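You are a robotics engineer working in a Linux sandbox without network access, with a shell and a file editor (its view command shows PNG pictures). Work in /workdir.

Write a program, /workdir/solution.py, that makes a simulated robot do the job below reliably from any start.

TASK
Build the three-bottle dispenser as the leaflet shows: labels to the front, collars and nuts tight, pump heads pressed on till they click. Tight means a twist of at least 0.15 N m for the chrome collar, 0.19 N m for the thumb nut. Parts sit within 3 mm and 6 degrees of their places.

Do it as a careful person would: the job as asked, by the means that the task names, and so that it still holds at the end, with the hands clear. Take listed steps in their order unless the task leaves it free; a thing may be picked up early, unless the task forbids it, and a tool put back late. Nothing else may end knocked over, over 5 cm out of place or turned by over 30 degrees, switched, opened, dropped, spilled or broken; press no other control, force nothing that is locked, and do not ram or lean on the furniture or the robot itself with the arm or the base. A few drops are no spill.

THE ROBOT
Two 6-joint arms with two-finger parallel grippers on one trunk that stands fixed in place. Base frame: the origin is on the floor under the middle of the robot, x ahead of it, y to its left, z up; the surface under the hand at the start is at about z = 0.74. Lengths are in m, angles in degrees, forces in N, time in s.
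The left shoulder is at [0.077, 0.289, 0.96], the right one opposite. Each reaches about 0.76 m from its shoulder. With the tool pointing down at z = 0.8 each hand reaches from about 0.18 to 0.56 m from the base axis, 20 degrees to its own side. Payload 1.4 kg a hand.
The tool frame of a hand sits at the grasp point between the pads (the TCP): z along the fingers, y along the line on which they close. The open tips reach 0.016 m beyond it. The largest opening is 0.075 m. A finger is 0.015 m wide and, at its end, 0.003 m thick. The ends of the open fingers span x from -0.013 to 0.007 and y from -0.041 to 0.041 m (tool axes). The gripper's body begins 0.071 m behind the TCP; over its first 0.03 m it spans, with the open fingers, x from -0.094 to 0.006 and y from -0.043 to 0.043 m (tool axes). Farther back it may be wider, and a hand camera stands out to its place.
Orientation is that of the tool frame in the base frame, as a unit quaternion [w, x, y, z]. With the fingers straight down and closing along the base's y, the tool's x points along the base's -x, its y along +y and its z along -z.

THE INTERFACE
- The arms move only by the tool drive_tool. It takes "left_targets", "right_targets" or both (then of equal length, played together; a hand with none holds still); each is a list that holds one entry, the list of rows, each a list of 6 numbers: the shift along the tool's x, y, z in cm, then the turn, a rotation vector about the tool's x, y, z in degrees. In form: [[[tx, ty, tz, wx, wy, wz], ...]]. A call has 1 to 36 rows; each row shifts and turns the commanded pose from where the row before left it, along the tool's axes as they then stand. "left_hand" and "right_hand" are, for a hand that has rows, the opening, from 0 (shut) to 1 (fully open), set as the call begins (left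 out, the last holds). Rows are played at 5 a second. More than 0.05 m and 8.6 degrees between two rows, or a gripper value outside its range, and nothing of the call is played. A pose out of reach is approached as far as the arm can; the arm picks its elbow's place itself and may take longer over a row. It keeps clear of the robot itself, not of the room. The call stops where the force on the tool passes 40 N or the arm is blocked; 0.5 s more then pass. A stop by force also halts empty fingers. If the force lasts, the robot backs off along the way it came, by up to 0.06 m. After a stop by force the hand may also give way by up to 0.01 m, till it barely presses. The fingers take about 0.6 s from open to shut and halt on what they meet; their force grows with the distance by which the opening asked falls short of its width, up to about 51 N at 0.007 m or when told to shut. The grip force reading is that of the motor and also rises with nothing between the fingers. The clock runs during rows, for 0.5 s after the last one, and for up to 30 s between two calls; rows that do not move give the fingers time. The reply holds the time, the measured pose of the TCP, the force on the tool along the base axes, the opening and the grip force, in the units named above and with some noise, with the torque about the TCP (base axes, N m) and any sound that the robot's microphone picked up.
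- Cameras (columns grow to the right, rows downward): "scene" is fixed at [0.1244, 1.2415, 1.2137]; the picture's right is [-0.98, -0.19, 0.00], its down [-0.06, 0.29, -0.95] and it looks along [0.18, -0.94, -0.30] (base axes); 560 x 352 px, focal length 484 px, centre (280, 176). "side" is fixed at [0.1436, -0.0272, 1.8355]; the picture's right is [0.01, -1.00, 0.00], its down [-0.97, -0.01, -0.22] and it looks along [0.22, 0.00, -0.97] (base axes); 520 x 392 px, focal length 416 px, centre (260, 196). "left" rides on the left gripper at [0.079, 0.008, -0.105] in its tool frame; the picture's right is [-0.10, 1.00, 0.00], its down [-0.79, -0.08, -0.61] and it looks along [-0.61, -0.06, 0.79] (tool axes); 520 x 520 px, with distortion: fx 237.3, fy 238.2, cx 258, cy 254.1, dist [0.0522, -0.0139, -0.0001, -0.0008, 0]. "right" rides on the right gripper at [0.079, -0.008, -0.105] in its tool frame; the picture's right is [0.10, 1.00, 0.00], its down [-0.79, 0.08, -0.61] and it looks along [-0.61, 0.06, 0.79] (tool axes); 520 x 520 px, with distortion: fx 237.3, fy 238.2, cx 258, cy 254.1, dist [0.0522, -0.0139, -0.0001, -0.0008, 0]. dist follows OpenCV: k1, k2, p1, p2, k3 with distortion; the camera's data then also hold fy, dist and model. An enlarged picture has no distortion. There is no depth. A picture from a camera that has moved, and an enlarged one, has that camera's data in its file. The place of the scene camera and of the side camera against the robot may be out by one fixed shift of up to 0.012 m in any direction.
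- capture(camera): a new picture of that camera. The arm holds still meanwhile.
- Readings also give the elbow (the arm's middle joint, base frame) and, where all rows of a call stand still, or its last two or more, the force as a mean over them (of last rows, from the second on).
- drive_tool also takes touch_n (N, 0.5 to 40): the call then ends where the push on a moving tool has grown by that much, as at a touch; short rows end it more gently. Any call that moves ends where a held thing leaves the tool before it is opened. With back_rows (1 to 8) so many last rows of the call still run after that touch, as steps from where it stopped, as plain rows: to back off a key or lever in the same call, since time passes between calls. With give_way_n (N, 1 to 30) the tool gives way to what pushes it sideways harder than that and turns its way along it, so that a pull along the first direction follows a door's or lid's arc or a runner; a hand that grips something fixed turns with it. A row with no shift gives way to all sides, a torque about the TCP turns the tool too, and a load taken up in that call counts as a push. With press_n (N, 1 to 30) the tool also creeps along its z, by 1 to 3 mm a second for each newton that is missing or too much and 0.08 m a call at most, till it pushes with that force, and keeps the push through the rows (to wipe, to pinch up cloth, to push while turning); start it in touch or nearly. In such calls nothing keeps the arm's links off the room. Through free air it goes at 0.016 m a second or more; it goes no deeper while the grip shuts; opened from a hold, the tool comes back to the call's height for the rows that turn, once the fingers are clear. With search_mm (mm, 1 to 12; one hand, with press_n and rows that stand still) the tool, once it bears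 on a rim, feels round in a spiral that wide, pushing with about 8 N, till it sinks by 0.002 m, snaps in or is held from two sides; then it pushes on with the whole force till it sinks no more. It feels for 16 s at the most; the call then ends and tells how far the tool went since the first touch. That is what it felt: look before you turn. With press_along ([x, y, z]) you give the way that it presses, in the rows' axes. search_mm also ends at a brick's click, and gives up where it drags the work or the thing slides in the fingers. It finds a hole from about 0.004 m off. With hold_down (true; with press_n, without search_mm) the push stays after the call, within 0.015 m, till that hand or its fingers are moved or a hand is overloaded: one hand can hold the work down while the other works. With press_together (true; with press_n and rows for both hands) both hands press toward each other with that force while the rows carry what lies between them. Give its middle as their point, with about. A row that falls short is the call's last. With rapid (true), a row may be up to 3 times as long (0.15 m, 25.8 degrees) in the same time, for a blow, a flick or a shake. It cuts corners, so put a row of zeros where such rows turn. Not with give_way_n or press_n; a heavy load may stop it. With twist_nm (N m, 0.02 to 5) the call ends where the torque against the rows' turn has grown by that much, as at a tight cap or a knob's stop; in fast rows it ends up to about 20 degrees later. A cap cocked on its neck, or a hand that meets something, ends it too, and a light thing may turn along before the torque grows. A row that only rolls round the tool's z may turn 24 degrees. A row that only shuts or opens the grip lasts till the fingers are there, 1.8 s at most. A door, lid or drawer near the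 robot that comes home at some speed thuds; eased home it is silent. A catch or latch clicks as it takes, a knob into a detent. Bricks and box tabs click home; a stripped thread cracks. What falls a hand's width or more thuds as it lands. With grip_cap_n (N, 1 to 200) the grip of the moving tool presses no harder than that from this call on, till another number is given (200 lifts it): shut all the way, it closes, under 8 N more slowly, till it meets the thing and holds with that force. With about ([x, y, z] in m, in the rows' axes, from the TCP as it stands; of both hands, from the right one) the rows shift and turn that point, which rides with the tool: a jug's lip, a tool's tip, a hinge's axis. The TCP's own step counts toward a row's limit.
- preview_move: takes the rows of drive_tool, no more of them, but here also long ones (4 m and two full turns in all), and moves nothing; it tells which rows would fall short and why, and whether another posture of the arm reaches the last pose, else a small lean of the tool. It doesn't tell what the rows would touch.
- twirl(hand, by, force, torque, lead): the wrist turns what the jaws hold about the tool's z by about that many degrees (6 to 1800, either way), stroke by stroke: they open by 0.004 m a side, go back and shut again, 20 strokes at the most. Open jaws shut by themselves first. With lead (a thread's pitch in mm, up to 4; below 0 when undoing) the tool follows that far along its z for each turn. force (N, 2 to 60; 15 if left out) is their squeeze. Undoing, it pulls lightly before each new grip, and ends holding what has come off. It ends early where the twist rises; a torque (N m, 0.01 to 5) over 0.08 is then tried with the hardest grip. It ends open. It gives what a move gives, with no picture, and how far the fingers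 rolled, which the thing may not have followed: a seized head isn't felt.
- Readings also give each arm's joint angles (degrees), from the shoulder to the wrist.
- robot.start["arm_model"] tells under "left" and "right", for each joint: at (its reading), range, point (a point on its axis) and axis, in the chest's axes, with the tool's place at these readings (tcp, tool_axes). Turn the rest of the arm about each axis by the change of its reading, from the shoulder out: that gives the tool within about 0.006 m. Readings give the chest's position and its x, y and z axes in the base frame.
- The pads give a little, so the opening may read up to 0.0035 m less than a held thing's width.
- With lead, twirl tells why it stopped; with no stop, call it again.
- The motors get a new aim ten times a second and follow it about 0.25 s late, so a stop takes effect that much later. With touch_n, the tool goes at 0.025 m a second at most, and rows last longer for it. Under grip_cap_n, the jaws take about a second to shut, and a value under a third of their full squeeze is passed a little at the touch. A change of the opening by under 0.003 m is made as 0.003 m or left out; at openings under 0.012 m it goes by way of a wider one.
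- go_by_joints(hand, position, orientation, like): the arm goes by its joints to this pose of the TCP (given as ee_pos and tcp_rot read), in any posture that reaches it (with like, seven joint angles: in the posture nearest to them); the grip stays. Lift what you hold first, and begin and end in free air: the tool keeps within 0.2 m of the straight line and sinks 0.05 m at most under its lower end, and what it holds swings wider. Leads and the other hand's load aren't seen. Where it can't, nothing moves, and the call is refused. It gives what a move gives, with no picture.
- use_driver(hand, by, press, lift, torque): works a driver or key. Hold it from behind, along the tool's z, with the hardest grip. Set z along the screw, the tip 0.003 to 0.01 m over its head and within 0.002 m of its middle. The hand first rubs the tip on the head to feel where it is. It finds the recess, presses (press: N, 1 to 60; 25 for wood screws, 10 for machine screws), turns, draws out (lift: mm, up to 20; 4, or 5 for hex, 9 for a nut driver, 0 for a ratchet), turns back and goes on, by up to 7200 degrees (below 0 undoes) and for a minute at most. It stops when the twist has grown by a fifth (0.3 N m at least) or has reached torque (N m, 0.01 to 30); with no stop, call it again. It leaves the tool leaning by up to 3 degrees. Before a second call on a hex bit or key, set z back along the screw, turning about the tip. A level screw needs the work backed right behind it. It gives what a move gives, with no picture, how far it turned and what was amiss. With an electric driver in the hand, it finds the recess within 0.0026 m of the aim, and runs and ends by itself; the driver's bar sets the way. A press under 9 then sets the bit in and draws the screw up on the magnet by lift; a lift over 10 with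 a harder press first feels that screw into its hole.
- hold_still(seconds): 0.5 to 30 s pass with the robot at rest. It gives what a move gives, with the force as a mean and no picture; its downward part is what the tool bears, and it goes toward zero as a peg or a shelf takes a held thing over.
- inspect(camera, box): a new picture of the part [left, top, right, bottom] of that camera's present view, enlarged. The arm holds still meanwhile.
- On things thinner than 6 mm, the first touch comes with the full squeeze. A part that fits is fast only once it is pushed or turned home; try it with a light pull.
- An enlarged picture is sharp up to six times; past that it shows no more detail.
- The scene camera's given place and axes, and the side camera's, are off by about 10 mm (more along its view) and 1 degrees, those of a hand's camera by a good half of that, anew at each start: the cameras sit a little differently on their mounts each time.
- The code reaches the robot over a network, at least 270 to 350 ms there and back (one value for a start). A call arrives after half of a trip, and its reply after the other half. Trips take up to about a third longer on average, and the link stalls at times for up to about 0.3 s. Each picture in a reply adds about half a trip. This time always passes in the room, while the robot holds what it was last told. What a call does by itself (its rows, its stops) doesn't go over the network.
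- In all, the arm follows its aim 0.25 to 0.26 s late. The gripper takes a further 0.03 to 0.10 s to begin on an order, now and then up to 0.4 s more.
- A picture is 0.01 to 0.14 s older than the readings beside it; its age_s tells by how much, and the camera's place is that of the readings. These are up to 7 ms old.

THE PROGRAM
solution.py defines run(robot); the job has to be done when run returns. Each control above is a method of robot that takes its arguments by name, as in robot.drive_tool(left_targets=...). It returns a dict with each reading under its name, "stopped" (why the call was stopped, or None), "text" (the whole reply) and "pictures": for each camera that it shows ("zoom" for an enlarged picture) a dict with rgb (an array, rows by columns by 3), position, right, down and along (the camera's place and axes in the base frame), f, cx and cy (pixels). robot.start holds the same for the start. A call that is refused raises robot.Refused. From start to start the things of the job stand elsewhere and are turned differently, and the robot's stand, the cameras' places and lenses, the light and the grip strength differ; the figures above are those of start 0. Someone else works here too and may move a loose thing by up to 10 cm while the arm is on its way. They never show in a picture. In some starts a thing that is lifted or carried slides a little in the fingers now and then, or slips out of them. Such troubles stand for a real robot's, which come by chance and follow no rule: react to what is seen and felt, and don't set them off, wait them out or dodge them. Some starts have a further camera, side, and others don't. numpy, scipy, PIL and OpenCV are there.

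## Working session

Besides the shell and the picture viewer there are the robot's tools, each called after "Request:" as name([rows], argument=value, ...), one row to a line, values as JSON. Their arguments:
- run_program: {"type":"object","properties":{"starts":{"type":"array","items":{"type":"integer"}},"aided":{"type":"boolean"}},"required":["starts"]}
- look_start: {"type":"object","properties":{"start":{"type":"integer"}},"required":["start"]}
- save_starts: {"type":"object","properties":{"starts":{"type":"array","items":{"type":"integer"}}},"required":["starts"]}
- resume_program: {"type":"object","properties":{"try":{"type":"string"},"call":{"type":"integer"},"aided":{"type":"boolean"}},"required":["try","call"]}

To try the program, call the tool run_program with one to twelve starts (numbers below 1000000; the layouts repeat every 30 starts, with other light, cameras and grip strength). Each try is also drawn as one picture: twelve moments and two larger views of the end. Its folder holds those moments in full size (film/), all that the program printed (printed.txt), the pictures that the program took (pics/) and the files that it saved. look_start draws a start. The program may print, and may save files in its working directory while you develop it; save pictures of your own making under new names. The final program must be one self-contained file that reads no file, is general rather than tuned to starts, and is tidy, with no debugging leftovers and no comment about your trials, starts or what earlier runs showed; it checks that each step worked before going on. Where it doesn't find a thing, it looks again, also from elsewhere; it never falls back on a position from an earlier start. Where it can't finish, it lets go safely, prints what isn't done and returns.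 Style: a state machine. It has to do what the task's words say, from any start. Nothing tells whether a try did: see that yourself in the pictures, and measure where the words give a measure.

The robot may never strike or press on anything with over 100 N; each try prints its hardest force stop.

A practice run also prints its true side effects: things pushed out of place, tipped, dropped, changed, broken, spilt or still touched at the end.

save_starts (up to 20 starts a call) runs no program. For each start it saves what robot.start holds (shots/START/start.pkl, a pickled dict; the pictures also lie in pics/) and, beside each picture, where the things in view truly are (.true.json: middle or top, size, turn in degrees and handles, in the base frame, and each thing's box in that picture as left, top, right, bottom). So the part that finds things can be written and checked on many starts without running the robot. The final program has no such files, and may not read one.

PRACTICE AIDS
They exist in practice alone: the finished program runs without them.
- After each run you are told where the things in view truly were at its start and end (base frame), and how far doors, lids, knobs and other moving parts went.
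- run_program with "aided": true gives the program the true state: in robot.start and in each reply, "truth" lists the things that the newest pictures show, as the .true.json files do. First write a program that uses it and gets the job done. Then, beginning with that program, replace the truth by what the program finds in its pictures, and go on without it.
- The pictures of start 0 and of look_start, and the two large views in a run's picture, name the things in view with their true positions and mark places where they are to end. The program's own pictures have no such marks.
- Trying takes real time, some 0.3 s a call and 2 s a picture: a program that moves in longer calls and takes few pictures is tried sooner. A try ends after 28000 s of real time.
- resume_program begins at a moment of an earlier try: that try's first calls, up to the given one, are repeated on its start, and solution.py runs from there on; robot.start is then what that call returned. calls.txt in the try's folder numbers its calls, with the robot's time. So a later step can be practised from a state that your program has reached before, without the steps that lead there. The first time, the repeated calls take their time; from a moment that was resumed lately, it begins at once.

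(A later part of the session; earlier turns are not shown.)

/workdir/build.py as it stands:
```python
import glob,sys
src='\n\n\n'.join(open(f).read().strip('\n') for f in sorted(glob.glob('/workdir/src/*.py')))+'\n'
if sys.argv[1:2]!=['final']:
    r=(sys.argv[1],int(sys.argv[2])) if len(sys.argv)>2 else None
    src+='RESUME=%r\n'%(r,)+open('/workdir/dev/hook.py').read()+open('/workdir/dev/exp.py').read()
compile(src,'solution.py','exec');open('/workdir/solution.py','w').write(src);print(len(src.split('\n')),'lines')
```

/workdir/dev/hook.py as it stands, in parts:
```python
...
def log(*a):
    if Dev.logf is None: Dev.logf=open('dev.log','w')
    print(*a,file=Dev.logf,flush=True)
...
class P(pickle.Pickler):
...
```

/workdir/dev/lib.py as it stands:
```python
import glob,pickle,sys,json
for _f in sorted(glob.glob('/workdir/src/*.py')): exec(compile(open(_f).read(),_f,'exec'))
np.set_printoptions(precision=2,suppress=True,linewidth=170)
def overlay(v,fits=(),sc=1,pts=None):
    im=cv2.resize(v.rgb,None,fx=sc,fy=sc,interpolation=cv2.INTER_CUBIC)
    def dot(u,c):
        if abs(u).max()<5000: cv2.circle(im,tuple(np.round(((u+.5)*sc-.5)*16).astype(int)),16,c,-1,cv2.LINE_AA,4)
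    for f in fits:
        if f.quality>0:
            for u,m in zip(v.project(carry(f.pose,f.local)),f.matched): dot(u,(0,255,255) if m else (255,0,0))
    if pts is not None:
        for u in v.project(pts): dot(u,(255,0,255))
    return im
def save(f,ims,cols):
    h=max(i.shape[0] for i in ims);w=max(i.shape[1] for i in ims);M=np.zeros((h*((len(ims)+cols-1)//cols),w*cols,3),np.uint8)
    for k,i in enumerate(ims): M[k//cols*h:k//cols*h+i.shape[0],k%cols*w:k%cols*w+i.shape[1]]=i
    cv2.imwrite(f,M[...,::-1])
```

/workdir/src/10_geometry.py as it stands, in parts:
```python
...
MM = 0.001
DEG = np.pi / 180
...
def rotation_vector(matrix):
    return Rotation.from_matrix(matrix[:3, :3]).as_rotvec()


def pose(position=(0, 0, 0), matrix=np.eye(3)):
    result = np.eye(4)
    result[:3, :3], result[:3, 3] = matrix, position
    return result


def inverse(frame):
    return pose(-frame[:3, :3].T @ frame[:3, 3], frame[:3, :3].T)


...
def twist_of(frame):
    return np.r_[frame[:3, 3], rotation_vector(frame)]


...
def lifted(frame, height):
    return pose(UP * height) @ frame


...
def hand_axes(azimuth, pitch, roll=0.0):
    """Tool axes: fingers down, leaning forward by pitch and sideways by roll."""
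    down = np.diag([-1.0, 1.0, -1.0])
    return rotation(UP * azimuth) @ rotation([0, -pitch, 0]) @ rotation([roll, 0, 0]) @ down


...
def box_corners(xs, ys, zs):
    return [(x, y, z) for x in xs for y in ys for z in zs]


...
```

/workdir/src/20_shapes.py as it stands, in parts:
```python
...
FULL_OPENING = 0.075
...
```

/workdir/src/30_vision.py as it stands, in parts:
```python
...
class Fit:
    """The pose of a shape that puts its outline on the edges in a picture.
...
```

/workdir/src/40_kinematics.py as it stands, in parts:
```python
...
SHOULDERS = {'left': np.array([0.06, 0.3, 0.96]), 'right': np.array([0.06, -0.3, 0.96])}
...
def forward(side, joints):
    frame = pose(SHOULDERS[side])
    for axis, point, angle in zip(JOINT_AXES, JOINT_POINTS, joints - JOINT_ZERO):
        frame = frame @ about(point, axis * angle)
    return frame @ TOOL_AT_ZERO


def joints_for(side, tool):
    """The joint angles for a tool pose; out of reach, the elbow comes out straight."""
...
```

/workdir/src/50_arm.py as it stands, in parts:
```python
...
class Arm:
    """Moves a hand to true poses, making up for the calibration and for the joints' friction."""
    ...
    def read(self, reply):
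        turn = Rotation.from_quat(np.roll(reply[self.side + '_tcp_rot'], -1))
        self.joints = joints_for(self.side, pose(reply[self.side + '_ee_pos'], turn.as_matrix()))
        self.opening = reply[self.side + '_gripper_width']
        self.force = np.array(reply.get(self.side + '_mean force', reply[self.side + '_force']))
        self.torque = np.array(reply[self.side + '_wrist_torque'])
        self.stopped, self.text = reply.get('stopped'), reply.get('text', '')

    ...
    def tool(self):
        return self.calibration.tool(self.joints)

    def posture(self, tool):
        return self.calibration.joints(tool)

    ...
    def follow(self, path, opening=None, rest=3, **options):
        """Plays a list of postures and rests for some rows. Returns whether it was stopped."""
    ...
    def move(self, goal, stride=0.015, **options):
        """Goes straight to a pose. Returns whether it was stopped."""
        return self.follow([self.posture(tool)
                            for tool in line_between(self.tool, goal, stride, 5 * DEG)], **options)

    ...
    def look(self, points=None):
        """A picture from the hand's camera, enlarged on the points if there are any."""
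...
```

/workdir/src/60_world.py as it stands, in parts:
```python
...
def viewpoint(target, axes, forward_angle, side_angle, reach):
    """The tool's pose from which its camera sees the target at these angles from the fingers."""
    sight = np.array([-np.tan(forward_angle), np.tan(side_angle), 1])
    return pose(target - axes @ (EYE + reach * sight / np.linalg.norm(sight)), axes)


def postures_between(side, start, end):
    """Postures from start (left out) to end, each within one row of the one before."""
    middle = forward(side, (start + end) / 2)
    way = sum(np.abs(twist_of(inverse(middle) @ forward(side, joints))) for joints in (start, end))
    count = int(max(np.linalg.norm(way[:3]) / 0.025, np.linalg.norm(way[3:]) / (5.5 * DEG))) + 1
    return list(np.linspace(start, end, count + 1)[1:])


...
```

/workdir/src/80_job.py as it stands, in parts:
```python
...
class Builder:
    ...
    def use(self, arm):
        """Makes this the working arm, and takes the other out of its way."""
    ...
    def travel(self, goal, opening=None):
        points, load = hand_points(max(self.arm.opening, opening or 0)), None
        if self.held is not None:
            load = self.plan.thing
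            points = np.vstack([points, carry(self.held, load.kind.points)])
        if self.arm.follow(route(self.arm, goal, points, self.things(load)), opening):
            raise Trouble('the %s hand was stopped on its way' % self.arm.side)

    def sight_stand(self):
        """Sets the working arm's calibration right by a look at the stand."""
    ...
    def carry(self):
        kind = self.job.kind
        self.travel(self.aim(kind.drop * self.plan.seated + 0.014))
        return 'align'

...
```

```bash
cd /workdir && cat > dev/exp.py <<'E'
def experiment(b):
    a=b.arms[0];h=a.side;cmd=forward(h,a.joints)
    def go(path,rest=3):
        nonlocal cmd
        rows=[]
        for T in path: rows.append((twist_of(inverse(cmd)@T)/np.repeat([.01,DEG],3)).tolist());cmd=T
        r=a.robot.drive_tool(**{h+'_targets':[rows+[[0]*6]*rest]});a.read(r);return forward(h,a.joints)
    G=pose((.46,.10,.93),hand_axes(-.4,.3));q0=joints_for(h,G)
    go([forward(h,q) for q in postures_between(h,a.joints,q0)])
    def show(tag,G,T): print(tag,(T-G)[:3,3]*1e3,(a.joints-joints_for(h,G))/DEG*10,a.force)
    for k in range(6): show('up8',G,go([lifted(G,.008)]*2+[G]))
    for k in range(6): show('slow',G,go([lifted(G,.008)]*2+[lifted(G,z) for z in(.006,.004,.002,0)]))
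    sg=np.array([.5,-1,-1,1.5,1.5,1.5])*DEG
    for k in range(8):
        H=pose((k*.0004,0,0))@G;q=joints_for(h,H);show('joint',H,go([forward(h,q+sg*s) for s in(1,1,.5,0)]))
    for k in range(6): show('dither',G,go([forward(h,q0+sg*s*.5) for s in(1.5,-1.3,1.1,-.9,.7,-.5,0)]))
    for k in range(5): show('still',G,go([],3))
    for k in range(12):
        H=pose((k*.0002,0,0))@G;show('creep',H,go([H]))
    return True
E
python3 build.py
```

```text
1287 lines
```

Request:
run_program(starts=[1], aided=true)

```text
start 1: the program ran to its end; ended at 93 s after 44 calls; force stops 0; side effects: none; picture: runs/008_start1/film.png
truly, at the start (base frame, m): square shampoo bottle middle [0.453, 0.365, 0.789], turned -99.0 degrees; white pump middle [0.65, -0.202, 0.795], turned -90.0 degrees; square body wash bottle middle [0.421, 0.477, 0.789], turned -130.0 degrees; white pump middle [0.65, -0.25, 0.795], turned -90.0 degrees; square hand soap bottle middle [0.446, 0.253, 0.789], turned -106.0 degrees; white pump middle [0.65, -0.298, 0.795], turned -90.0 degrees; locking plate middle [0.63, 0.35, 0.754], turned -90.0 degrees; chrome collar middle [0.535, -0.122, 0.747], turned -115.0 degrees; pump head middle [0.441, -0.083, 0.75], turned 147.0 degrees; chrome collar middle [0.549, -0.253, 0.747], turned -87.0 degrees; pump head middle [0.479, -0.202, 0.75], turned -95.0 degrees; chrome collar middle [0.491, -0.298, 0.747], turned -110.0 degrees; pump head middle [0.399, -0.359, 0.75], turned -102.0 degrees; thumb nut middle [0.372, -0.151, 0.747], turned 44.0 degrees; thumb nut middle [0.409, -0.299, 0.747], turned 165.0 degrees; dispenser stand middle [0.52, 0.05, 0.795], turned -90.0 degrees
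truly, at the end (base frame, m): square shampoo bottle middle [0.453, 0.365, 0.789], turned -99.0 degrees; white pump middle [0.65, -0.202, 0.795], turned -90.0 degrees; square body wash bottle middle [0.421, 0.477, 0.789], turned -130.0 degrees; white pump middle [0.65, -0.25, 0.795], turned -90.0 degrees; square hand soap bottle middle [0.446, 0.253, 0.789], turned -106.0 degrees; white pump middle [0.65, -0.298, 0.795], turned -90.0 degrees; locking plate middle [0.63, 0.35, 0.754], turned -90.0 degrees; chrome collar middle [0.535, -0.122, 0.747], turned -115.0 degrees; pump head middle [0.441, -0.083, 0.75], turned 147.0 degrees; chrome collar middle [0.549, -0.253, 0.747], turned -87.0 degrees; pump head middle [0.479, -0.202, 0.75], turned -95.0 degrees; chrome collar middle [0.491, -0.298, 0.747], turned -110.0 degrees; pump head middle [0.399, -0.359, 0.75], turned -102.0 degrees; thumb nut middle [0.372, -0.151, 0.747], turned 44.0 degrees; thumb nut middle [0.409, -0.299, 0.747], turned 165.0 degrees; dispenser stand middle [0.52, 0.05, 0.795], turned -90.0 degrees
.3  2.3 -5.7] [-0.1  0.   0.8]
slow [-2.1 -0.9  2.3] [-0.7 -0.5 -4.7  8.5  2.7 -5.3] [ 0.  -0.   0.5]
slow [-2.3 -1.9  1.7] [-1.9  1.4 -6.6  9.5  2.9 -5.4] [ 0.9 -0.2  0.9]
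slow [-2.  -1.3  0.8] [-1.   1.5 -4.6  7.5  3.1 -4.5] [ 0.5 -0.5  0.9]
joint [-1.7 -0.7  2.2] [-0.2 -4.   1.4  1.8  5.8  5.5] [-0.3  0.2  0.7]
joint [-2.3 -0.6  2.4] [-0.5 -5.5  3.2  1.5  5.9  6.4] [-0.1 -0.2  0.8]
joint [-0.9 -0.7  0.9] [-0.2 -1.7  0.8  0.5  4.8  6.8] [-0.6  0.4  0.3]
joint [-1.6  0.4  1.9] [ 1.6 -5.3  4.2  0.   7.4  7.1] [ 0.5 -0.2  0.5]
joint [-1.6  0.5  2.7] [ 0.  -4.3  0.6  3.7  2.4  5.1] [0.1 0.3 0.9]
joint [-2.  -0.5  1.4] [-1.5 -1.1 -1.7  5.6  1.4  3.4] [-1.7  0.9 -0.3]
joint [-2.  -0.1  2. ] [-0.5 -4.8  3.1  1.5  3.3  4.5] [0.3 0.1 0.8]
joint [-2.6 -0.3  2.3] [-1.  -6.   4.3  1.4  3.   2.8] [-0.3  0.3  0.6]
dither [-2.2  0.4 -1.7] [-1.  -2.1  6.8 -1.7  0.3  3. ] [-0.5  0.1 -0.6]
dither [-0.1 -0.3 -0. ] [-0.5 -0.5  0.9 -1.   0.5  2.4] [0.5 0.  0.3]
dither [-0.9 -1.1  0.2] [-1.9 -1.4  1.9 -1.   0.1  1.1] [-1.   0.6 -0.5]
dither [ 0.1 -0.9  1.2] [-1.   0.5 -3.4  2.3  0.2  0.8] [-2.5  1.  -0.4]
dither [-1.  -0.3 -1.3] [-0.7 -0.2  3.  -1.3  0.8  0.9] [ 1.6 -0.8  0.3]
dither [ 0.1 -0.9  1.1] [-1.1 -0.9 -0.9 -0.1 -0.2  0.9] [-1.9  1.1 -1. ]
still [ 0.1 -0.9  1.1] [-1.1 -0.9 -0.9 -0.1 -0.2  0.9] [-1.9  0.7 -1. ]
still [ 0.1 -0.9  1.1] [-1.1 -0.9 -0.9 -0.1 -0.2  0.9] [-1.8  1.  -0.8]
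still [ 0.1 -0.9  1.2] [-1.1 -0.9 -1.1  0.1 -0.2  0.9] [-1.6  0.8 -0.7]
still [ 0.1 -0.9  1.2] [-1.1 -0.9 -1.1  0.1 -0.2  0.9] [-1.9  0.9 -0.8]
still [ 0.1 -0.9  1.2] [-1.1 -0.9 -1.1  0.1 -0.2  0.9] [-1.6  1.  -0.8]
creep [ 0.1 -0.9  1.2] [-1.1 -0.9 -1.1  0.1 -0.2  0.9] [-1.7  1.2 -0.8]
creep [-0.1 -0.9  1.2] [-1.2 -1.3 -0.4 -0.2 -0.2  0.8] [-1.8  1.2 -0.9]
creep [ 0.4 -0.6  1.9] [-0.5 -0.4 -3.4  2.1 -0.2  0.2] [-1.9  0.7 -0.8]
creep [ 0.2 -0.6  1.9] [-0.7 -0.9 -2.7  1.8 -0.2  0. ] [-2.   0.8 -0.7]
creep [ 1.1 -1.2  2.1] [-0.9  0.7 -5.5  2.  -0.6 -0.2] [-2.1  1.2 -1.1]
creep [ 0.9 -1.2  2.1] [-1.1  0.2 -4.8  1.7 -0.6 -0.3] [-2.6  1.5 -0.7]
creep [ 0.9 -2.2  2.4] [-1.8  0.9 -6.5  2.3  0.4  0.1] [-2.7  1.3 -1.1]
creep [ 0.7 -2.2  2.4] [-2.   0.5 -5.8  2.1  0.4  0. ] [-2.6  1.5 -0.8]
creep [ 1.2 -1.6  1.7] [-1.3  1.4 -5.8  1.5 -0.7 -0.6] [-2.   1.3 -0.5]
creep [ 1.  -1.6  1.7] [-1.5  1.  -5.   1.2 -0.7 -0.7] [-1.6  0.7 -0.5]
creep [ 1.7 -1.3  1.9] [-0.7  2.2 -7.5  2.4 -0.5  0. ] [-2.8  1.1 -0.7]
creep [ 1.5 -1.3  1.9] [-0.8  1.8 -6.8  2.2 -0.5 -0.1] [-2.5  1.2 -0.8]
calls 44 time 92.6 real 47
```

```bash
cd /workdir && head -20 runs/008_start1/printed.txt
```

```text
up8 [-3.6 -0.8  1.6] [-1.5 -4.   2.4  4.9  2.5 -6. ] [-0.2  0.   0.3]
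up8 [-2.5 -0.7  2.5] [-0.7 -1.7 -3.4  8.2  2.7 -5.3] [-0.4 -0.1  0.5]
up8 [-2.2 -1.   2.6] [-0.9 -0.7 -5.2  9.1  2.7 -5.4] [ 0.4 -0.2  0.7]
up8 [-2.2 -1.4  1.4] [-1.4 -0.1 -3.4  6.7  2.7 -4.8] [ 0.  -0.1  0.6]
up8 [-3.  -1.2  0.5] [-1.5 -0.9 -0.2  5.4  3.  -5. ] [ 1.  -0.2  0.4]
up8 [-2.1 -0.8  0.7] [-0.6 -0.5 -1.1  4.9  2.9 -4.1] [-0.  -0.   0.8]
slow [-2.4 -1.5  3.1] [-1.6 -0.5 -6.6 10.3  2.6 -5. ] [-0.4  0.1  0.6]
slow [-2.6 -1.5  1.9] [-1.7 -0.9 -3.2  7.4  2.6 -5.1] [ 0.1 -0.2  0.5]
slow [-1.6 -1.5  3.5] [-1.2  0.1 -8.3 10.3  2.3 -5.7] [-0.1  0.   0.8]
slow [-2.1 -0.9  2.3] [-0.7 -0.5 -4.7  8.5  2.7 -5.3] [ 0.  -0.   0.5]
slow [-2.3 -1.9  1.7] [-1.9  1.4 -6.6  9.5  2.9 -5.4] [ 0.9 -0.2  0.9]
slow [-2.  -1.3  0.8] [-1.   1.5 -4.6  7.5  3.1 -4.5] [ 0.5 -0.5  0.9]
joint [-1.7 -0.7  2.2] [-0.2 -4.   1.4  1.8  5.8  5.5] [-0.3  0.2  0.7]
joint [-2.3 -0.6  2.4] [-0.5 -5.5  3.2  1.5  5.9  6.4] [-0.1 -0.2  0.8]
joint [-0.9 -0.7  0.9] [-0.2 -1.7  0.8  0.5  4.8  6.8] [-0.6  0.4  0.3]
joint [-1.6  0.4  1.9] [ 1.6 -5.3  4.2  0.   7.4  7.1] [ 0.5 -0.2  0.5]
joint [-1.6  0.5  2.7] [ 0.  -4.3  0.6  3.7  2.4  5.1] [0.1 0.3 0.9]
joint [-2.  -0.5  1.4] [-1.5 -1.1 -1.7  5.6  1.4  3.4] [-1.7  0.9 -0.3]
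joint [-2.  -0.1  2. ] [-0.5 -4.8  3.1  1.5  3.3  4.5] [0.3 0.1 0.8]
joint [-2.6 -0.3  2.3] [-1.  -6.   4.3  1.4  3.   2.8] [-0.3  0.3  0.6]
```

```bash
cd /workdir && cat > dev/exp.py <<'E'
def experiment(b):
    if b.state!='choose': return False
    a=b.arms[0];h=a.side;b.use(a)
    G=viewpoint(carry(b.stand.pose,(-.02,.03,.024)),hand_axes(-.3,.35),.25,0,.2);b.travel(G)
    b.sight_stand();P=[]
    for k in range(8):
        a.follow([a.posture(lifted(G,.006))]*2+[a.posture(G)])
        v=a.look(carry(b.stand.pose,box_corners((-.038,.038),(-.04,.1),(.024,))))
        f=Fit(v,b.stand.shape,b.stand.pose,np.r_[2*MM,2*MM,2*MM,0,0,0]);P.append(np.r_[(a.tool-G)[:3,3],f.twist[:3]]/MM)
    np.set_printoptions(precision=2);log('RES',np.array(P),np.std(P,0))
    rng=np.random.default_rng(0);F=Arm.FRICTION.copy()
    def rel(d):
        T=forward(h,a.joints);a.read(a.robot.drive_tool(**{h+'_targets':[[[*(T[:3,:3].T@d*100),0,0,0]]+[[0]*6]*2]}))
    for name in('flip','half','integral'):
        E=[]
        for k in range(10):
            H=pose(rng.uniform(-3,3,3)*MM)@G;Arm.FRICTION=F;a.move(lifted(H,.015),rest=0);a.move(H);e=[]
            for i in range(4):
                d=(H-a.tool)[:3,3];e.append(np.linalg.norm(d[:2])/MM)
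                if name=='flip':a.move(H)
                if name=='half':Arm.FRICTION=F*.6;a.move(H)
                if name=='integral':rel(d)
            E.append(e+[np.linalg.norm((H-a.tool)[:2,3])/MM])
        log('RES',name,np.sqrt(np.mean(np.square(E),0)),np.minimum.accumulate(E,1).mean(0))
    return True
E
python3 build.py
```

```text
1292 lines
```

Request:
run_program(starts=[1], aided=true)

```text
start 1: the program ran to its end; ended at 385 s after 243 calls; force stops 0; side effects: none; picture: runs/009_start1/film.png
truly, at the start (base frame, m): square shampoo bottle middle [0.453, 0.365, 0.789], turned -99.0 degrees; white pump middle [0.65, -0.202, 0.795], turned -90.0 degrees; square body wash bottle middle [0.421, 0.477, 0.789], turned -130.0 degrees; white pump middle [0.65, -0.25, 0.795], turned -90.0 degrees; square hand soap bottle middle [0.446, 0.253, 0.789], turned -106.0 degrees; white pump middle [0.65, -0.298, 0.795], turned -90.0 degrees; locking plate middle [0.63, 0.35, 0.754], turned -90.0 degrees; chrome collar middle [0.535, -0.122, 0.747], turned -115.0 degrees; pump head middle [0.441, -0.083, 0.75], turned 147.0 degrees; chrome collar middle [0.549, -0.253, 0.747], turned -87.0 degrees; pump head middle [0.479, -0.202, 0.75], turned -95.0 degrees; chrome collar middle [0.491, -0.298, 0.747], turned -110.0 degrees; pump head middle [0.399, -0.359, 0.75], turned -102.0 degrees; thumb nut middle [0.372, -0.151, 0.747], turned 44.0 degrees; thumb nut middle [0.409, -0.299, 0.747], turned 165.0 degrees; dispenser stand middle [0.52, 0.05, 0.795], turned -90.0 degrees
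truly, at the end (base frame, m): square shampoo bottle middle [0.453, 0.365, 0.789], turned -99.0 degrees; white pump middle [0.65, -0.202, 0.795], turned -90.0 degrees; square body wash bottle middle [0.421, 0.477, 0.789], turned -130.0 degrees; white pump middle [0.65, -0.25, 0.795], turned -90.0 degrees; square hand soap bottle middle [0.446, 0.253, 0.789], turned -106.0 degrees; white pump middle [0.65, -0.298, 0.795], turned -90.0 degrees; locking plate middle [0.63, 0.35, 0.754], turned -90.0 degrees; chrome collar middle [0.535, -0.122, 0.747], turned -115.0 degrees; pump head middle [0.441, -0.083, 0.75], turned 147.0 degrees; chrome collar middle [0.549, -0.253, 0.747], turned -87.0 degrees; pump head middle [0.479, -0.202, 0.75], turned -95.0 degrees; chrome collar middle [0.491, -0.298, 0.747], turned -110.0 degrees; pump head middle [0.399, -0.359, 0.75], turned -102.0 degrees; thumb nut middle [0.372, -0.151, 0.747], turned 44.0 degrees; thumb nut middle [0.409, -0.299, 0.747], turned 165.0 degrees; dispenser stand middle [0.52, 0.05, 0.795], turned -90.0 degrees
calls 243 time 384.3 real 239
```

```bash
cd /workdir && grep -A7 'RES \[' runs/009_start1/dev.log; grep 'RES [a-z]' runs/009_start1/dev.log; grep -E 'stand q|tips T' runs/009_start1/dev.log | head -20 | cut -c1-80
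```

```text
RES [[-1.46 -0.56 -2.   -1.45 -1.94 -0.68]
 [ 0.28  1.77  0.63 -0.28  0.15 -0.59]
 [-1.51 -0.43 -0.55 -0.87 -1.57 -0.47]
 [ 0.84  0.32  0.53 -0.65 -0.74 -0.42]
 [-0.21 -1.17 -0.37 -1.27 -2.   -0.56]
 [ 0.59  0.72  0.24 -0.33 -0.17 -0.7 ]
 [-1.06 -0.26  0.07 -0.87 -0.91 -0.62]
 [-0.12  0.87 -3.63 -0.31 -0.64  0.7 ]] [0.86 0.88 1.38 0.42 0.74 0.43]
RES flip [2.86 2.31 1.98 2.42 3.32] [2.7  1.76 1.45 1.45 1.29]
RES half [2.48 1.27 1.38 1.38 1.73] [2.41 1.15 0.92 0.77 0.68]
RES integral [2.04 1.67 1.42 1.14 1.67] [1.85 1.27 0.95 0.7  0.55]
  v3 stand q0.74 n262 sh0.75 d [ -2.8 -11.9  -0.4  -1.    0.9  -0.1] at [ -2.8 -
  v6 stand q0.82 n366 sh1.00 d [ 2.2  4.6 -4.1 -1.   1.4  0.2] at [ 2.2  4.6 -4.
  v9 stand q0.90 n284 sh0.71 d [ 1.4 -0.8  1.1 -0.1 -0.3 -0.2] at [ 1.4 -0.8  1.
  v12 stand q0.77 n331 sh0.97 d [ 0.2  0.2 -0.6 -0.1  0.  -0. ] at [ 0.2  0.2 -0
  v15 stand q0.80 n373 sh1.00 d [-0.2 -0.2 -0.6  0.   0.2 -0.1] at [-0.2 -0.2 -0
  tips True [ -5.6 -16.3 146.8]
  v18 stand q0.72 n273 sh0.81 d [-2.  -1.9 -0.3 -0.1  0.2 -0.2] at [-2.  -1.9 -0
  v21 stand q0.82 n228 sh0.83 d [ 1.9  0.2 -1.2 -0.1 -0.1  0. ] at [ 1.9  0.2 -1
  v25 stand q0.75 n337 sh0.96 d [-1.2 13.6 15.8  1.7 -1.9  2.7] at [-1.2 13.6 15
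  v28 stand q0.90 n179 sh0.59 d [ 8.7 -3.1 -1.7  0.9 -0.7 -0.3] at [ 8.7 -3.1 -1
  v31 stand q0.76 n310 sh0.86 d [ 0.  -0.4  0.7  0.  -0.1 -0. ] at [ 0.  -0.4  0
  v34 stand q0.76 n354 sh1.00 d [-0.7  1.9  0.2  0.   0.   0.1] at [-0.7  1.9  0
  v37 stand q0.83 n369 sh1.00 d [ 1.4 -0.6  1.6 -0.  -0.1 -0.1] at [ 1.4 -0.6  1
  v40 stand q0.85 n379 sh1.00 d [-0.9 -3.  -0.2 -0.2  0.1 -0.3] at [-0.9 -3.  -0
  tips True [  4.1 -12.7 135.8]
  v43 stand q0.86 n273 sh0.71 d [-2.3  1.  -0.9 -0.2  0.3  0.3] at [-2.3  1.  -0
  tips True [  4.1 -12.6 135.2]
  v47 stand q0.77 n344 sh1.00 d [ 1.   0.6 -0.3  0.  -0.2  0.2] at [ 1.   0.6 -0
  v49 stand q0.76 n192 sh0.57 d [-1.5 -1.9 -0.7  0.   0.   0. ] at [-1.5 -1.9 -0
  v51 stand q0.82 n211 sh0.57 d [-0.3  0.1 -0.6  0.   0.   0. ] at [-0.3  0.1 -0
```

```bash
cd /workdir/dev && python3 - <<'E'
from lib import *
np.set_printoptions(precision=2,suppress=True,linewidth=200,floatmode='fixed')
O=pickle.load(open(sorted(glob.glob('../runs/*/stair.pkl'))[-1],'rb'))
def canon(h,j):
    s=-1 if h=='left' else 1
    return np.radians([s*j[0],j[1],j[3],j[4],s*(j[5]-90),s*j[6]])
for h in SHOULDERS:
    R=[o for o in O if o[0]==h];q0=R[0][1];D=[]
    for i,o in enumerate(R):
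        q=canon(h,o[3]);d=np.r_[(forward(h,o[2])-forward(h,q))[:3,3]*1e3,rotation_vector(forward(h,o[2])@inverse(forward(h,q)))/DEG];D.append(d)
        if h=='left' and (i<26 or i>38):print(i,'q',np.degrees(q-q0),'lag',np.degrees(o[1]-q),'pose-fk',d)
    print(np.mean(D,0),np.std(D,0))
E
```

```text
0 q [-0.29 -0.02 -0.15  0.56  0.21 -0.69] lag [ 0.29  0.02  0.15 -0.56 -0.21  0.69] pose-fk [-0.21 -0.29 -0.10  0.00 -0.06 -0.07]
1 q [-0.29 -0.02 -0.15  0.56  0.21 -0.69] lag [ 0.29  0.02  0.15 -0.56 -0.21  0.69] pose-fk [-0.31 -0.29 -0.10  0.00 -0.06 -0.07]
2 q [-0.09 -0.02  0.05  0.36  0.21 -0.39] lag [ 0.17  0.16 -0.19 -0.16 -0.01  0.59] pose-fk [-0.11 -0.30  0.27  0.04 -0.04  0.03]
3 q [ 0.01  0.08 -0.25  0.36  0.31 -0.19] lag [ 0.15  0.20 -0.03  0.04  0.09  0.59] pose-fk [-0.41  0.24 -0.24  0.05  0.15  0.02]
4 q [ 0.01  0.08 -0.25  0.36  0.31 -0.19] lag [ 0.23  0.34 -0.17  0.24  0.29  0.79] pose-fk [-0.41  0.24 -0.24  0.05  0.15  0.02]
5 q [ 0.31  0.18 -0.25  0.46  0.61  0.51] lag [ 0.01  0.38 -0.31  0.34  0.19  0.29] pose-fk [ 0.16 -0.21  0.25  0.01 -0.07 -0.00]
6 q [ 0.31  0.18 -0.25  0.46  0.61  0.51] lag [ 0.09  0.52 -0.45  0.54  0.39  0.49] pose-fk [-0.04 -0.21 -0.05  0.01 -0.07 -0.00]
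7 q [ 0.41  0.58 -0.75  0.86  1.01  0.51] lag [ 0.07  0.26 -0.09  0.34  0.19  0.69] pose-fk [ 0.07  0.33 -0.01  0.11  0.01  0.10]
8 q [ 0.41  0.68 -0.95  1.16  1.01  0.91] lag [ 0.15  0.30 -0.03  0.24  0.39  0.49] pose-fk [ 0.18  0.21 -0.19 -0.08  0.09 -0.01]
9 q [ 0.41  0.68 -0.95  1.16  1.01  0.91] lag [ 0.23  0.44 -0.17  0.44  0.59  0.69] pose-fk [ 0.18  0.21 -0.19 -0.08  0.09 -0.01]
10 q [ 0.41  0.68 -0.95  1.16  1.01  0.91] lag [ 0.15  0.30 -0.03  0.24  0.39  0.49] pose-fk [ 0.18  0.21 -0.19 -0.08  0.09 -0.01]
11 q [ 0.51  0.78 -0.95  1.16  1.01  1.01] lag [-0.03  0.06  0.11  0.04  0.19  0.19] pose-fk [ 0.04 -0.51  0.36 -0.14  0.01 -0.01]
12 q [ 0.31  0.68 -0.95  1.16  1.01  0.91] lag [ 0.09  0.02  0.25 -0.16 -0.01  0.09] pose-fk [ 0.24 -0.16  0.01  0.03 -0.05 -0.00]
13 q [ 0.31  0.68 -0.95  1.16  1.01  0.91] lag [ 0.01 -0.12  0.39 -0.36 -0.21 -0.11] pose-fk [ 0.24 -0.16  0.01  0.03 -0.05 -0.00]
14 q [ 0.01  0.48 -0.25  0.86  0.81  0.71] lag [ 0.23 -0.06 -0.17 -0.26 -0.21 -0.11] pose-fk [ 0.23  0.25  0.36 -0.04 -0.09  0.06]
15 q [ 0.11  0.48 -0.25  0.86  0.81  0.71] lag [ 0.05 -0.20 -0.03 -0.46 -0.41 -0.31] pose-fk [ 0.07 -0.37  0.26 -0.04 -0.09 -0.04]
16 q [ 0.11  0.48 -0.35  0.86  0.81  0.71] lag [-0.03 -0.34  0.21 -0.66 -0.61 -0.51] pose-fk [-0.28 -0.09 -0.12 -0.00 -0.00 -0.04]
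17 q [0.11 0.18 0.05 0.46 0.71 0.71] lag [-0.11 -0.18 -0.05 -0.46 -0.71 -0.71] pose-fk [-0.02 -0.09  0.10 -0.06 -0.02  0.06]
18 q [-0.09  0.08  0.05  0.36  0.11  0.21] lag [ 0.01 -0.22  0.09 -0.56 -0.31 -0.41] pose-fk [-0.45 -0.31 -0.48 -0.02  0.14  0.01]
19 q [-0.09 -0.22  0.45 -0.14  0.11  0.21] lag [-0.07 -0.06 -0.17 -0.26 -0.51 -0.61] pose-fk [-0.26 -0.38 -0.32 -0.09 -0.03  0.01]
20 q [-0.09 -0.22  0.45 -0.14  0.11  0.21] lag [-0.15 -0.20 -0.03 -0.46 -0.71 -0.81] pose-fk [ 0.04 -0.28 -0.42 -0.09 -0.03  0.01]
21 q [-0.29 -0.22  0.45 -0.24 -0.49 -0.39] lag [-0.03 -0.34  0.11 -0.56 -0.31 -0.41] pose-fk [-0.12 -0.15 -0.47 -0.02  0.14 -0.14]
22 q [-0.49 -0.42  0.65 -0.54 -0.49 -0.49] lag [ 0.09 -0.28  0.05 -0.46 -0.51 -0.51] pose-fk [ 0.36  0.23 -0.04  0.04 -0.04 -0.02]
23 q [-0.49 -0.72  1.05 -1.04 -0.69 -0.89] lag [ 0.01 -0.12 -0.21 -0.16 -0.51 -0.31] pose-fk [ 0.26 -0.09  0.11 -0.02  0.04  0.10]
24 q [-0.49 -0.72  1.05 -1.04 -0.69 -0.89] lag [-0.07 -0.26 -0.07 -0.36 -0.71 -0.51] pose-fk [ 0.26 -0.09  0.11 -0.02  0.04  0.10]
25 q [-0.69 -0.82  1.15 -1.14 -1.19 -0.89] lag [ 0.05 -0.30 -0.03 -0.46 -0.41 -0.71] pose-fk [ 0.03 -0.28  0.19 -0.00  0.01  0.11]
39 q [ 1.01  1.78 -1.85  2.56  2.71  2.41] lag [ 0.19  0.32 -0.25  0.44  0.29  0.59] pose-fk [ 0.06  0.35 -0.14 -0.00  0.03 -0.02]
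40 q [ 0.01  0.58 -0.55  0.76  0.41  0.51] lag [-0.01 -0.58  0.55 -0.76 -0.41 -0.51] pose-fk [ 0.25 -0.18  0.23  0.04  0.02 -0.07]
41 q [-1.19 -1.72  1.75 -2.44 -2.39 -2.39] lag [-0.01 -0.38  0.35 -0.56 -0.61 -0.61] pose-fk [-0.04  0.24 -0.32 -0.03  0.03  0.11]
42 q [ 0.01 -0.02  0.05 -0.44 -0.29 -0.49] lag [-0.01  0.02 -0.05  0.44  0.29  0.49] pose-fk [ 0.47  0.31  0.17 -0.06 -0.08 -0.05]
43 q [ 0.51  0.88 -0.85  1.06  1.01  1.11] lag [ 0.09  0.17 -0.20  0.44  0.49  0.39] pose-fk [ 0.12 -0.42  0.34 -0.08 -0.10 -0.01]
44 q [ 0.11  0.28 -0.05  0.56  0.61  0.61] lag [-0.11 -0.28  0.05 -0.56 -0.61 -0.61] pose-fk [ 0.30  0.22  0.31  0.04 -0.13  0.08]
45 q [-0.59 -0.82  1.05 -1.14 -0.99 -0.79] lag [-0.01 -0.23  0.00 -0.36 -0.51 -0.71] pose-fk [ 0.22  0.05  0.10 -0.05 -0.05  0.00]
46 q [-0.19 -0.32  0.35 -0.74 -0.39 -0.49] lag [ 0.19  0.32 -0.35  0.74  0.39  0.49] pose-fk [ 0.01  0.29 -0.07  0.03 -0.01  0.14]
47 q [ 1.21  1.78 -1.75  2.36  2.71  2.71] lag [-0.01  0.32 -0.35  0.64  0.29  0.29] pose-fk [-0.29  0.03 -0.23 -0.05  0.03 -0.06]
48 q [ 0.21  0.18 -0.15  0.66  0.61  0.71] lag [-0.21 -0.18  0.15 -0.66 -0.61 -0.71] pose-fk [ 0.20 -0.43  0.23  0.07 -0.03 -0.04]
49 q [-1.09 -1.82  2.15 -2.64 -2.39 -2.49] lag [-0.11 -0.28 -0.05 -0.36 -0.61 -0.51] pose-fk [-0.22  0.06  0.01 -0.04 -0.05 -0.06]
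50 q [ 0.01 -0.12  0.15 -0.54 -0.19 -0.49] lag [-0.01  0.12 -0.15  0.54  0.19  0.49] pose-fk [-0.11 -0.22  0.16  0.06 -0.02 -0.02]
[ 0.03 -0.04 -0.00 -0.01 -0.00  0.00] [0.23 0.26 0.25 0.05 0.08 0.06]
[-0.03  0.05  0.01 -0.01  0.01  0.01] [0.23 0.22 0.28 0.06 0.07 0.06]
```

```bash
cd /workdir && grep -n "== choose" runs/009_start1/dev.log && cat > dev/exp.py <<'E'
def experiment(b):
    if b.state!='choose': return False
    a=b.arms[0];h=a.side;b.use(a)
    G=pose(carry(b.stand.pose,(0.01,.03,.062)),hand_axes(-.2,.35));b.travel(G,FULL_OPENING)
    b.sight_stand();a.follow([a.posture(G)]);cmd=forward(h,a.joints+a.trail*a.FRICTION);C0=cmd.copy();out=[]
    def go(tag,path,rest=3):
        nonlocal cmd
        rows=[]
        for T in path: rows.append((twist_of(inverse(cmd)@T)/np.repeat([.01,DEG],3)).tolist());cmd=T
        a.read(a.robot.drive_tool(**{h+'_targets':[rows+[[0]*6]*rest]}))
        v=a.look(carry(b.stand.pose,box_corners((-.038,.038),(-.03,.09),(.024,))))
        f=Fit(v,b.stand.shape,b.stand.pose,np.r_[[3*MM]*3,[.5*DEG]*3],pivot=G[:3,3])
        out.append((tag,cmd,a.joints,a.calibration.tool(joints_for(h,cmd)),a.tool,b.stand.pose@inverse(f.pose)@a.tool,a.force))
    for k in range(6): go('same',[lifted(C0,.008)]*2+[C0])
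    for ax in(0,1):
        for x in list(np.arange(1,11))+list(np.arange(9,-9,-1))+list(np.arange(-7,1)): go('xy'[ax],[pose(np.eye(3)[ax]*x*.0006)@C0])
    pickle.dump(out,open('true.pkl','wb'))
    return True
E
python3 build.py 009_start1 44
```

```text
48:== choose @44 71s real56
1285 lines
```

Request:
resume_program(try="009_start1", call=44, aided=true)

```text
start 1: the program ran to its end; ended at 261 s after 160 calls; force stops 0; side effects: none; picture: runs/010_start1/film.png
truly, at the start (base frame, m): square shampoo bottle middle [0.453, 0.365, 0.789], turned -99.0 degrees; white pump middle [0.65, -0.202, 0.795], turned -90.0 degrees; square body wash bottle middle [0.421, 0.477, 0.789], turned -130.0 degrees; white pump middle [0.65, -0.25, 0.795], turned -90.0 degrees; square hand soap bottle middle [0.446, 0.253, 0.789], turned -106.0 degrees; white pump middle [0.65, -0.298, 0.795], turned -90.0 degrees; locking plate middle [0.63, 0.35, 0.754], turned -90.0 degrees; chrome collar middle [0.535, -0.122, 0.747], turned -115.0 degrees; pump head middle [0.441, -0.083, 0.75], turned 147.0 degrees; chrome collar middle [0.549, -0.253, 0.747], turned -87.0 degrees; pump head middle [0.479, -0.202, 0.75], turned -95.0 degrees; chrome collar middle [0.491, -0.298, 0.747], turned -110.0 degrees; pump head middle [0.399, -0.359, 0.75], turned -102.0 degrees; thumb nut middle [0.372, -0.151, 0.747], turned 44.0 degrees; thumb nut middle [0.409, -0.299, 0.747], turned 165.0 degrees; dispenser stand middle [0.52, 0.05, 0.795], turned -90.0 degrees
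truly, at the end (base frame, m): square shampoo bottle middle [0.453, 0.365, 0.789], turned -99.0 degrees; white pump middle [0.65, -0.202, 0.795], turned -90.0 degrees; square body wash bottle middle [0.421, 0.477, 0.789], turned -130.0 degrees; white pump middle [0.65, -0.25, 0.795], turned -90.0 degrees; square hand soap bottle middle [0.446, 0.253, 0.789], turned -106.0 degrees; white pump middle [0.65, -0.298, 0.795], turned -90.0 degrees; locking plate middle [0.63, 0.35, 0.754], turned -90.0 degrees; chrome collar middle [0.535, -0.122, 0.747], turned -115.0 degrees; pump head middle [0.441, -0.083, 0.75], turned 147.0 degrees; chrome collar middle [0.549, -0.253, 0.747], turned -87.0 degrees; pump head middle [0.479, -0.202, 0.75], turned -95.0 degrees; chrome collar middle [0.491, -0.298, 0.747], turned -110.0 degrees; pump head middle [0.399, -0.359, 0.75], turned -102.0 degrees; thumb nut middle [0.372, -0.151, 0.747], turned 44.0 degrees; thumb nut middle [0.409, -0.299, 0.747], turned 165.0 degrees; dispenser stand middle [0.52, 0.05, 0.795], turned -90.0 degrees
calls 204 time 260.9 real 144
```

```bash
cd /workdir/dev && python3 - <<'E'
from lib import *
np.set_printoptions(precision=1,suppress=True,linewidth=200,floatmode='fixed',sign=' ')
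O=pickle.load(open(sorted(glob.glob('../runs/*/true.pkl'))[-1],'rb'));G=O[0][3]
for o in O[:6]+O[6:42]+O[42:70]: print(o[0],*[(T-G)[:3,3]*1e3 for T in o[3:6]],'err',(o[4]-o[5])[:3,3]*1e3,o[6][:2])
E
```

```text
same [ 0.0  0.0  0.0] [ 0.0  3.2  1.6] [ 0.3  3.4  2.7] err [-0.3 -0.2 -1.1] [ 1.5 -0.7]
same [ 0.0  0.0  0.0] [-0.5  3.7  1.2] [-0.3  3.7  2.1] err [-0.2 -0.0 -0.9] [ 1.3 -0.5]
same [ 0.0  0.0  0.0] [ 0.0  4.1  2.1] [ 0.0  3.5  3.1] err [-0.0  0.5 -1.0] [ 1.4 -0.5]
same [ 0.0  0.0  0.0] [ 1.3  3.0  4.4] [ 1.8  2.6  5.9] err [-0.5  0.4 -1.5] [-0.6  0.5]
same [ 0.0  0.0  0.0] [ 1.1  2.2  4.1] [ 1.8  2.7  5.8] err [-0.7 -0.4 -1.6] [ 0.4  0.0]
same [ 0.0  0.0  0.0] [ 0.6  2.8  3.9] [ 1.1  2.9  5.2] err [-0.5 -0.1 -1.3] [ 1.0 -0.3]
x [ 0.6 -0.0 -0.0] [ 0.6  2.8  3.9] [ 1.1  2.9  5.2] err [-0.5 -0.1 -1.2] [ 0.5 -0.3]
x [ 1.2 -0.0 -0.0] [ 1.3  3.3  3.4] [ 1.4  2.8  4.8] err [-0.0  0.5 -1.4] [-1.7  0.6]
x [ 1.8 -0.0 -0.0] [ 2.2  2.8  4.0] [ 2.5  2.2  5.5] err [-0.3  0.6 -1.5] [-3.1  1.2]
x [ 2.4 -0.0 -0.0] [ 4.5  2.0  3.9] [ 4.6  1.2  5.4] err [-0.1  0.8 -1.4] [-2.1  0.8]
x [ 3.0 -0.0 -0.0] [ 5.9  1.2  4.1] [ 6.1  0.5  5.5] err [-0.2  0.7 -1.4] [-2.2  0.8]
x [ 3.6 -0.0 -0.0] [ 6.8  0.9  4.4] [ 7.0  0.1  5.8] err [-0.1  0.8 -1.4] [-3.1  1.2]
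x [ 4.2 -0.0 -0.0] [ 7.5  1.3  4.6] [ 7.7  0.6  6.0] err [-0.2  0.6 -1.4] [-3.0  1.3]
x [ 4.8 -0.0 -0.0] [ 8.6  1.0  3.7] [ 8.7  0.2  5.1] err [-0.1  0.8 -1.4] [-2.3  1.0]
x [ 5.4 -0.0 -0.0] [ 9.2  1.5  3.9] [ 9.4  0.7  5.3] err [-0.2  0.8 -1.4] [-3.0  1.2]
x [ 6.0 -0.1 -0.1] [ 9.2  1.5  3.9] [ 9.5  0.7  5.3] err [-0.3  0.8 -1.4] [-3.5  1.6]
x [ 5.4 -0.0 -0.0] [ 9.2  1.5  3.9] [ 9.5  0.7  5.3] err [-0.3  0.8 -1.4] [-3.2  1.5]
x [ 4.8 -0.0 -0.0] [ 8.4  1.7  3.2] [ 8.6  1.1  4.5] err [-0.2  0.6 -1.3] [ 0.9 -0.5]
x [ 4.2 -0.0 -0.0] [ 8.4  1.7  3.2] [ 8.7  1.1  4.5] err [-0.2  0.6 -1.3] [ 0.8 -0.4]
x [ 3.6 -0.0 -0.0] [ 7.5  1.0  3.0] [ 8.2  1.3  4.0] err [-0.7 -0.3 -1.0] [ 1.2 -0.7]
x [ 3.0 -0.0 -0.0] [ 4.7  1.9  0.5] [ 5.2  2.8  0.7] err [-0.5 -0.9 -0.2] [ 2.4 -1.0]
x [ 2.4 -0.0 -0.0] [ 3.4  2.6 -0.6] [ 3.9  3.4 -0.6] err [-0.5 -0.8  0.1] [ 2.8 -1.3]
x [ 1.8 -0.0 -0.0] [ 2.5  3.6 -1.1] [ 2.6  4.0 -1.2] err [-0.2 -0.4  0.1] [ 3.4 -1.3]
x [ 1.2 -0.0 -0.0] [ 1.2  3.6 -1.5] [ 1.7  4.4 -1.5] err [-0.5 -0.8  0.1] [ 3.1 -1.2]
x [ 0.6 -0.0 -0.0] [ 0.3  3.9 -0.8] [ 0.7  4.9 -0.7] err [-0.4 -0.9 -0.1] [ 2.9 -1.6]
x [ 0.0  0.0  0.0] [ 0.3  3.9 -0.8] [ 0.8  4.9 -0.7] err [-0.4 -0.9 -0.1] [ 2.9 -1.2]
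x [-0.6  0.0  0.0] [-0.9  4.1 -1.8] [-0.3  5.4 -1.9] err [-0.6 -1.3  0.1] [ 2.6 -1.5]
x [-1.2  0.0  0.0] [-1.8  3.8 -1.3] [-0.8  5.6 -1.2] err [-1.1 -1.8 -0.1] [ 2.6 -0.8]
x [-1.8  0.0  0.0] [-2.3  4.3 -1.9] [-1.2  5.8 -1.9] err [-1.0 -1.5  0.0] [ 2.6 -1.3]
x [-2.4  0.0  0.0] [-2.8  4.1 -1.2] [-1.7  5.9 -1.2] err [-1.0 -1.8  0.0] [ 3.0 -1.2]
x [-3.0  0.0  0.0] [-4.1  4.5 -1.7] [-3.0  6.5 -1.7] err [-1.1 -2.0  0.1] [ 3.0 -1.6]
x [-3.6  0.0  0.0] [-5.1  3.9 -1.1] [-3.9  6.3 -1.3] err [-1.1 -2.3  0.3] [ 3.0 -1.1]
x [-4.2  0.0  0.0] [-5.0  3.9 -1.5] [-4.0  6.3 -1.7] err [-1.1 -2.3  0.2] [ 3.1 -1.2]
x [-4.8  0.0  0.0] [-5.0  3.9 -1.5] [-4.0  6.3 -1.7] err [-1.1 -2.3  0.2] [ 2.9 -1.1]
x [-4.2  0.0  0.0] [-5.0  3.9 -1.5] [-4.0  6.3 -1.7] err [-1.1 -2.3  0.2] [ 2.9 -1.2]
x [-3.6  0.0  0.0] [-5.0  3.9 -1.5] [-4.0  6.3 -1.7] err [-1.1 -2.3  0.1] [ 3.1 -1.2]
x [-3.0  0.0  0.0] [-4.5  4.2 -1.3] [-3.7  6.2 -1.4] err [-0.7 -2.0  0.1] [-0.3 -0.1]
x [-2.4  0.0  0.0] [-3.5  4.4 -0.5] [-2.6  5.6 -0.2] err [-0.9 -1.2 -0.3] [-0.8  0.1]
x [-1.8  0.0  0.0] [-0.4  3.1  2.0] [ 0.4  4.2  2.9] err [-0.9 -1.0 -0.8] [-1.1  0.5]
x [-1.2  0.0  0.0] [ 0.4  3.1  2.6] [ 1.3  3.8  3.7] err [-0.9 -0.7 -1.1] [-2.2  1.1]
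x [-0.6  0.0  0.0] [ 2.9  2.6  4.3] [ 3.3  2.8  5.9] err [-0.4 -0.2 -1.6] [-2.2  1.0]
x [ 0.0  0.0  0.0] [ 2.7  2.4  4.1] [ 3.3  2.8  5.7] err [-0.5 -0.4 -1.6] [-2.7  1.4]
y [ 0.0  0.6  0.0] [ 2.8  2.4  4.1] [ 3.3  2.8  5.8] err [-0.4 -0.4 -1.6] [-2.8  1.5]
y [ 0.0  1.2  0.0] [ 3.2  3.1  3.9] [ 3.3  2.8  5.6] err [-0.1  0.3 -1.7] [-3.1  1.1]
y [ 0.0  1.8  0.0] [ 3.0  3.6  4.0] [ 3.3  2.8  5.6] err [-0.3  0.8 -1.5] [ 0.0 -0.1]
y [ 0.0  2.4  0.0] [ 2.8  3.7  3.8] [ 3.0  2.9  5.3] err [-0.2  0.8 -1.4] [ 0.5 -0.5]
y [ 0.0  3.0  0.0] [ 0.9  5.4  2.2] [ 1.1  4.7  2.9] err [-0.1  0.6 -0.6] [ 1.3 -0.8]
y [ 0.0  3.6  0.0] [ 1.4  6.2  2.1] [ 1.3  5.4  2.9] err [ 0.0  0.8 -0.8] [-0.2  0.1]
y [ 0.0  4.2  0.0] [ 1.7  6.8  2.0] [ 1.6  6.1  2.9] err [ 0.0  0.7 -0.9] [-0.2  0.0]
y [ 0.0  4.8  0.0] [ 1.7  6.8  2.0] [ 1.6  6.1  2.9] err [ 0.1  0.7 -0.9] [-0.3 -0.2]
y [ 0.0  5.4  0.0] [ 1.9  7.5  1.9] [ 1.9  6.7  2.9] err [-0.0  0.8 -1.0] [-0.1  0.2]
y [ 0.0  6.0  0.0] [ 1.2  8.6  1.0] [ 1.2  7.8  1.9] err [ 0.0  0.8 -0.9] [ 0.8 -0.5]
y [ 0.0  5.4  0.0] [ 1.2  8.6  1.0] [ 1.2  7.8  1.9] err [ 0.0  0.8 -0.9] [ 1.6 -0.6]
y [ 0.0  4.8  0.0] [ 1.7  7.6  1.6] [ 1.9  7.5  2.6] err [-0.1  0.1 -1.0] [-1.4  0.7]
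y [ 0.0  4.2  0.0] [ 1.7  7.6  1.6] [ 1.9  7.4  2.6] err [-0.2  0.2 -0.9] [-1.9  0.8]
y [ 0.0  3.6  0.0] [ 1.3  6.9  1.4] [ 1.9  7.4  2.6] err [-0.7 -0.5 -1.2] [-2.2  1.1]
y [ 0.0  3.0  0.0] [ 1.3  6.9  1.4] [ 1.9  7.4  2.6] err [-0.7 -0.5 -1.2] [-2.0  0.7]
y [ 0.0  2.4  0.0] [ 0.9  6.0  1.5] [ 2.0  7.4  2.6] err [-1.0 -1.4 -1.1] [-2.1  0.9]
y [ 0.0  1.8  0.0] [ 2.6  5.1  3.0] [ 3.7  6.6  4.4] err [-1.1 -1.6 -1.4] [-2.7  1.3]
y [ 0.0  1.2  0.0] [ 2.6  5.1  3.0] [ 3.7  6.6  4.4] err [-1.1 -1.6 -1.4] [-2.7  1.1]
y [ 0.0  0.6  0.0] [ 3.0  3.4  3.7] [ 4.4  5.2  5.3] err [-1.3 -1.8 -1.5] [-2.4  1.1]
y [ 0.0  0.0  0.0] [ 3.3  2.5  3.5] [ 4.7  4.5  5.1] err [-1.5 -1.9 -1.6] [-2.9  1.3]
y [-0.0 -0.6 -0.0] [ 3.3  2.5  3.5] [ 4.7  4.5  5.1] err [-1.5 -1.9 -1.6] [-2.7  1.6]
y [-0.0 -1.2 -0.0] [ 3.8  1.7  3.4] [ 5.1  3.5  5.1] err [-1.3 -1.8 -1.6] [-3.0  1.5]
y [-0.0 -1.8 -0.0] [ 3.4  1.1  3.7] [ 4.8  2.9  5.1] err [-1.4 -1.8 -1.3] [-0.7  0.5]
y [-0.0 -2.4 -0.0] [ 2.6 -0.5  4.1] [ 3.9  1.5  5.5] err [-1.3 -2.0 -1.3] [-2.6  1.1]
y [-0.0 -3.0 -0.0] [ 2.4 -0.7  4.0] [ 3.8  1.3  5.5] err [-1.4 -2.0 -1.5] [-1.6  1.1]
y [-0.0 -3.6 -0.0] [ 2.8 -1.8  5.2] [ 4.1 -0.2  6.7] err [-1.3 -1.7 -1.5] [-2.9  1.6]
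y [-0.0 -4.2 -0.0] [ 2.7 -2.2  4.4] [ 3.9 -0.5  5.8] err [-1.2 -1.7 -1.5] [-3.1  1.4]
y [-0.0 -4.8 -0.0] [ 2.5 -2.6  4.4] [ 3.8 -0.9  5.8] err [-1.2 -1.7 -1.5] [-3.0  1.5]
```

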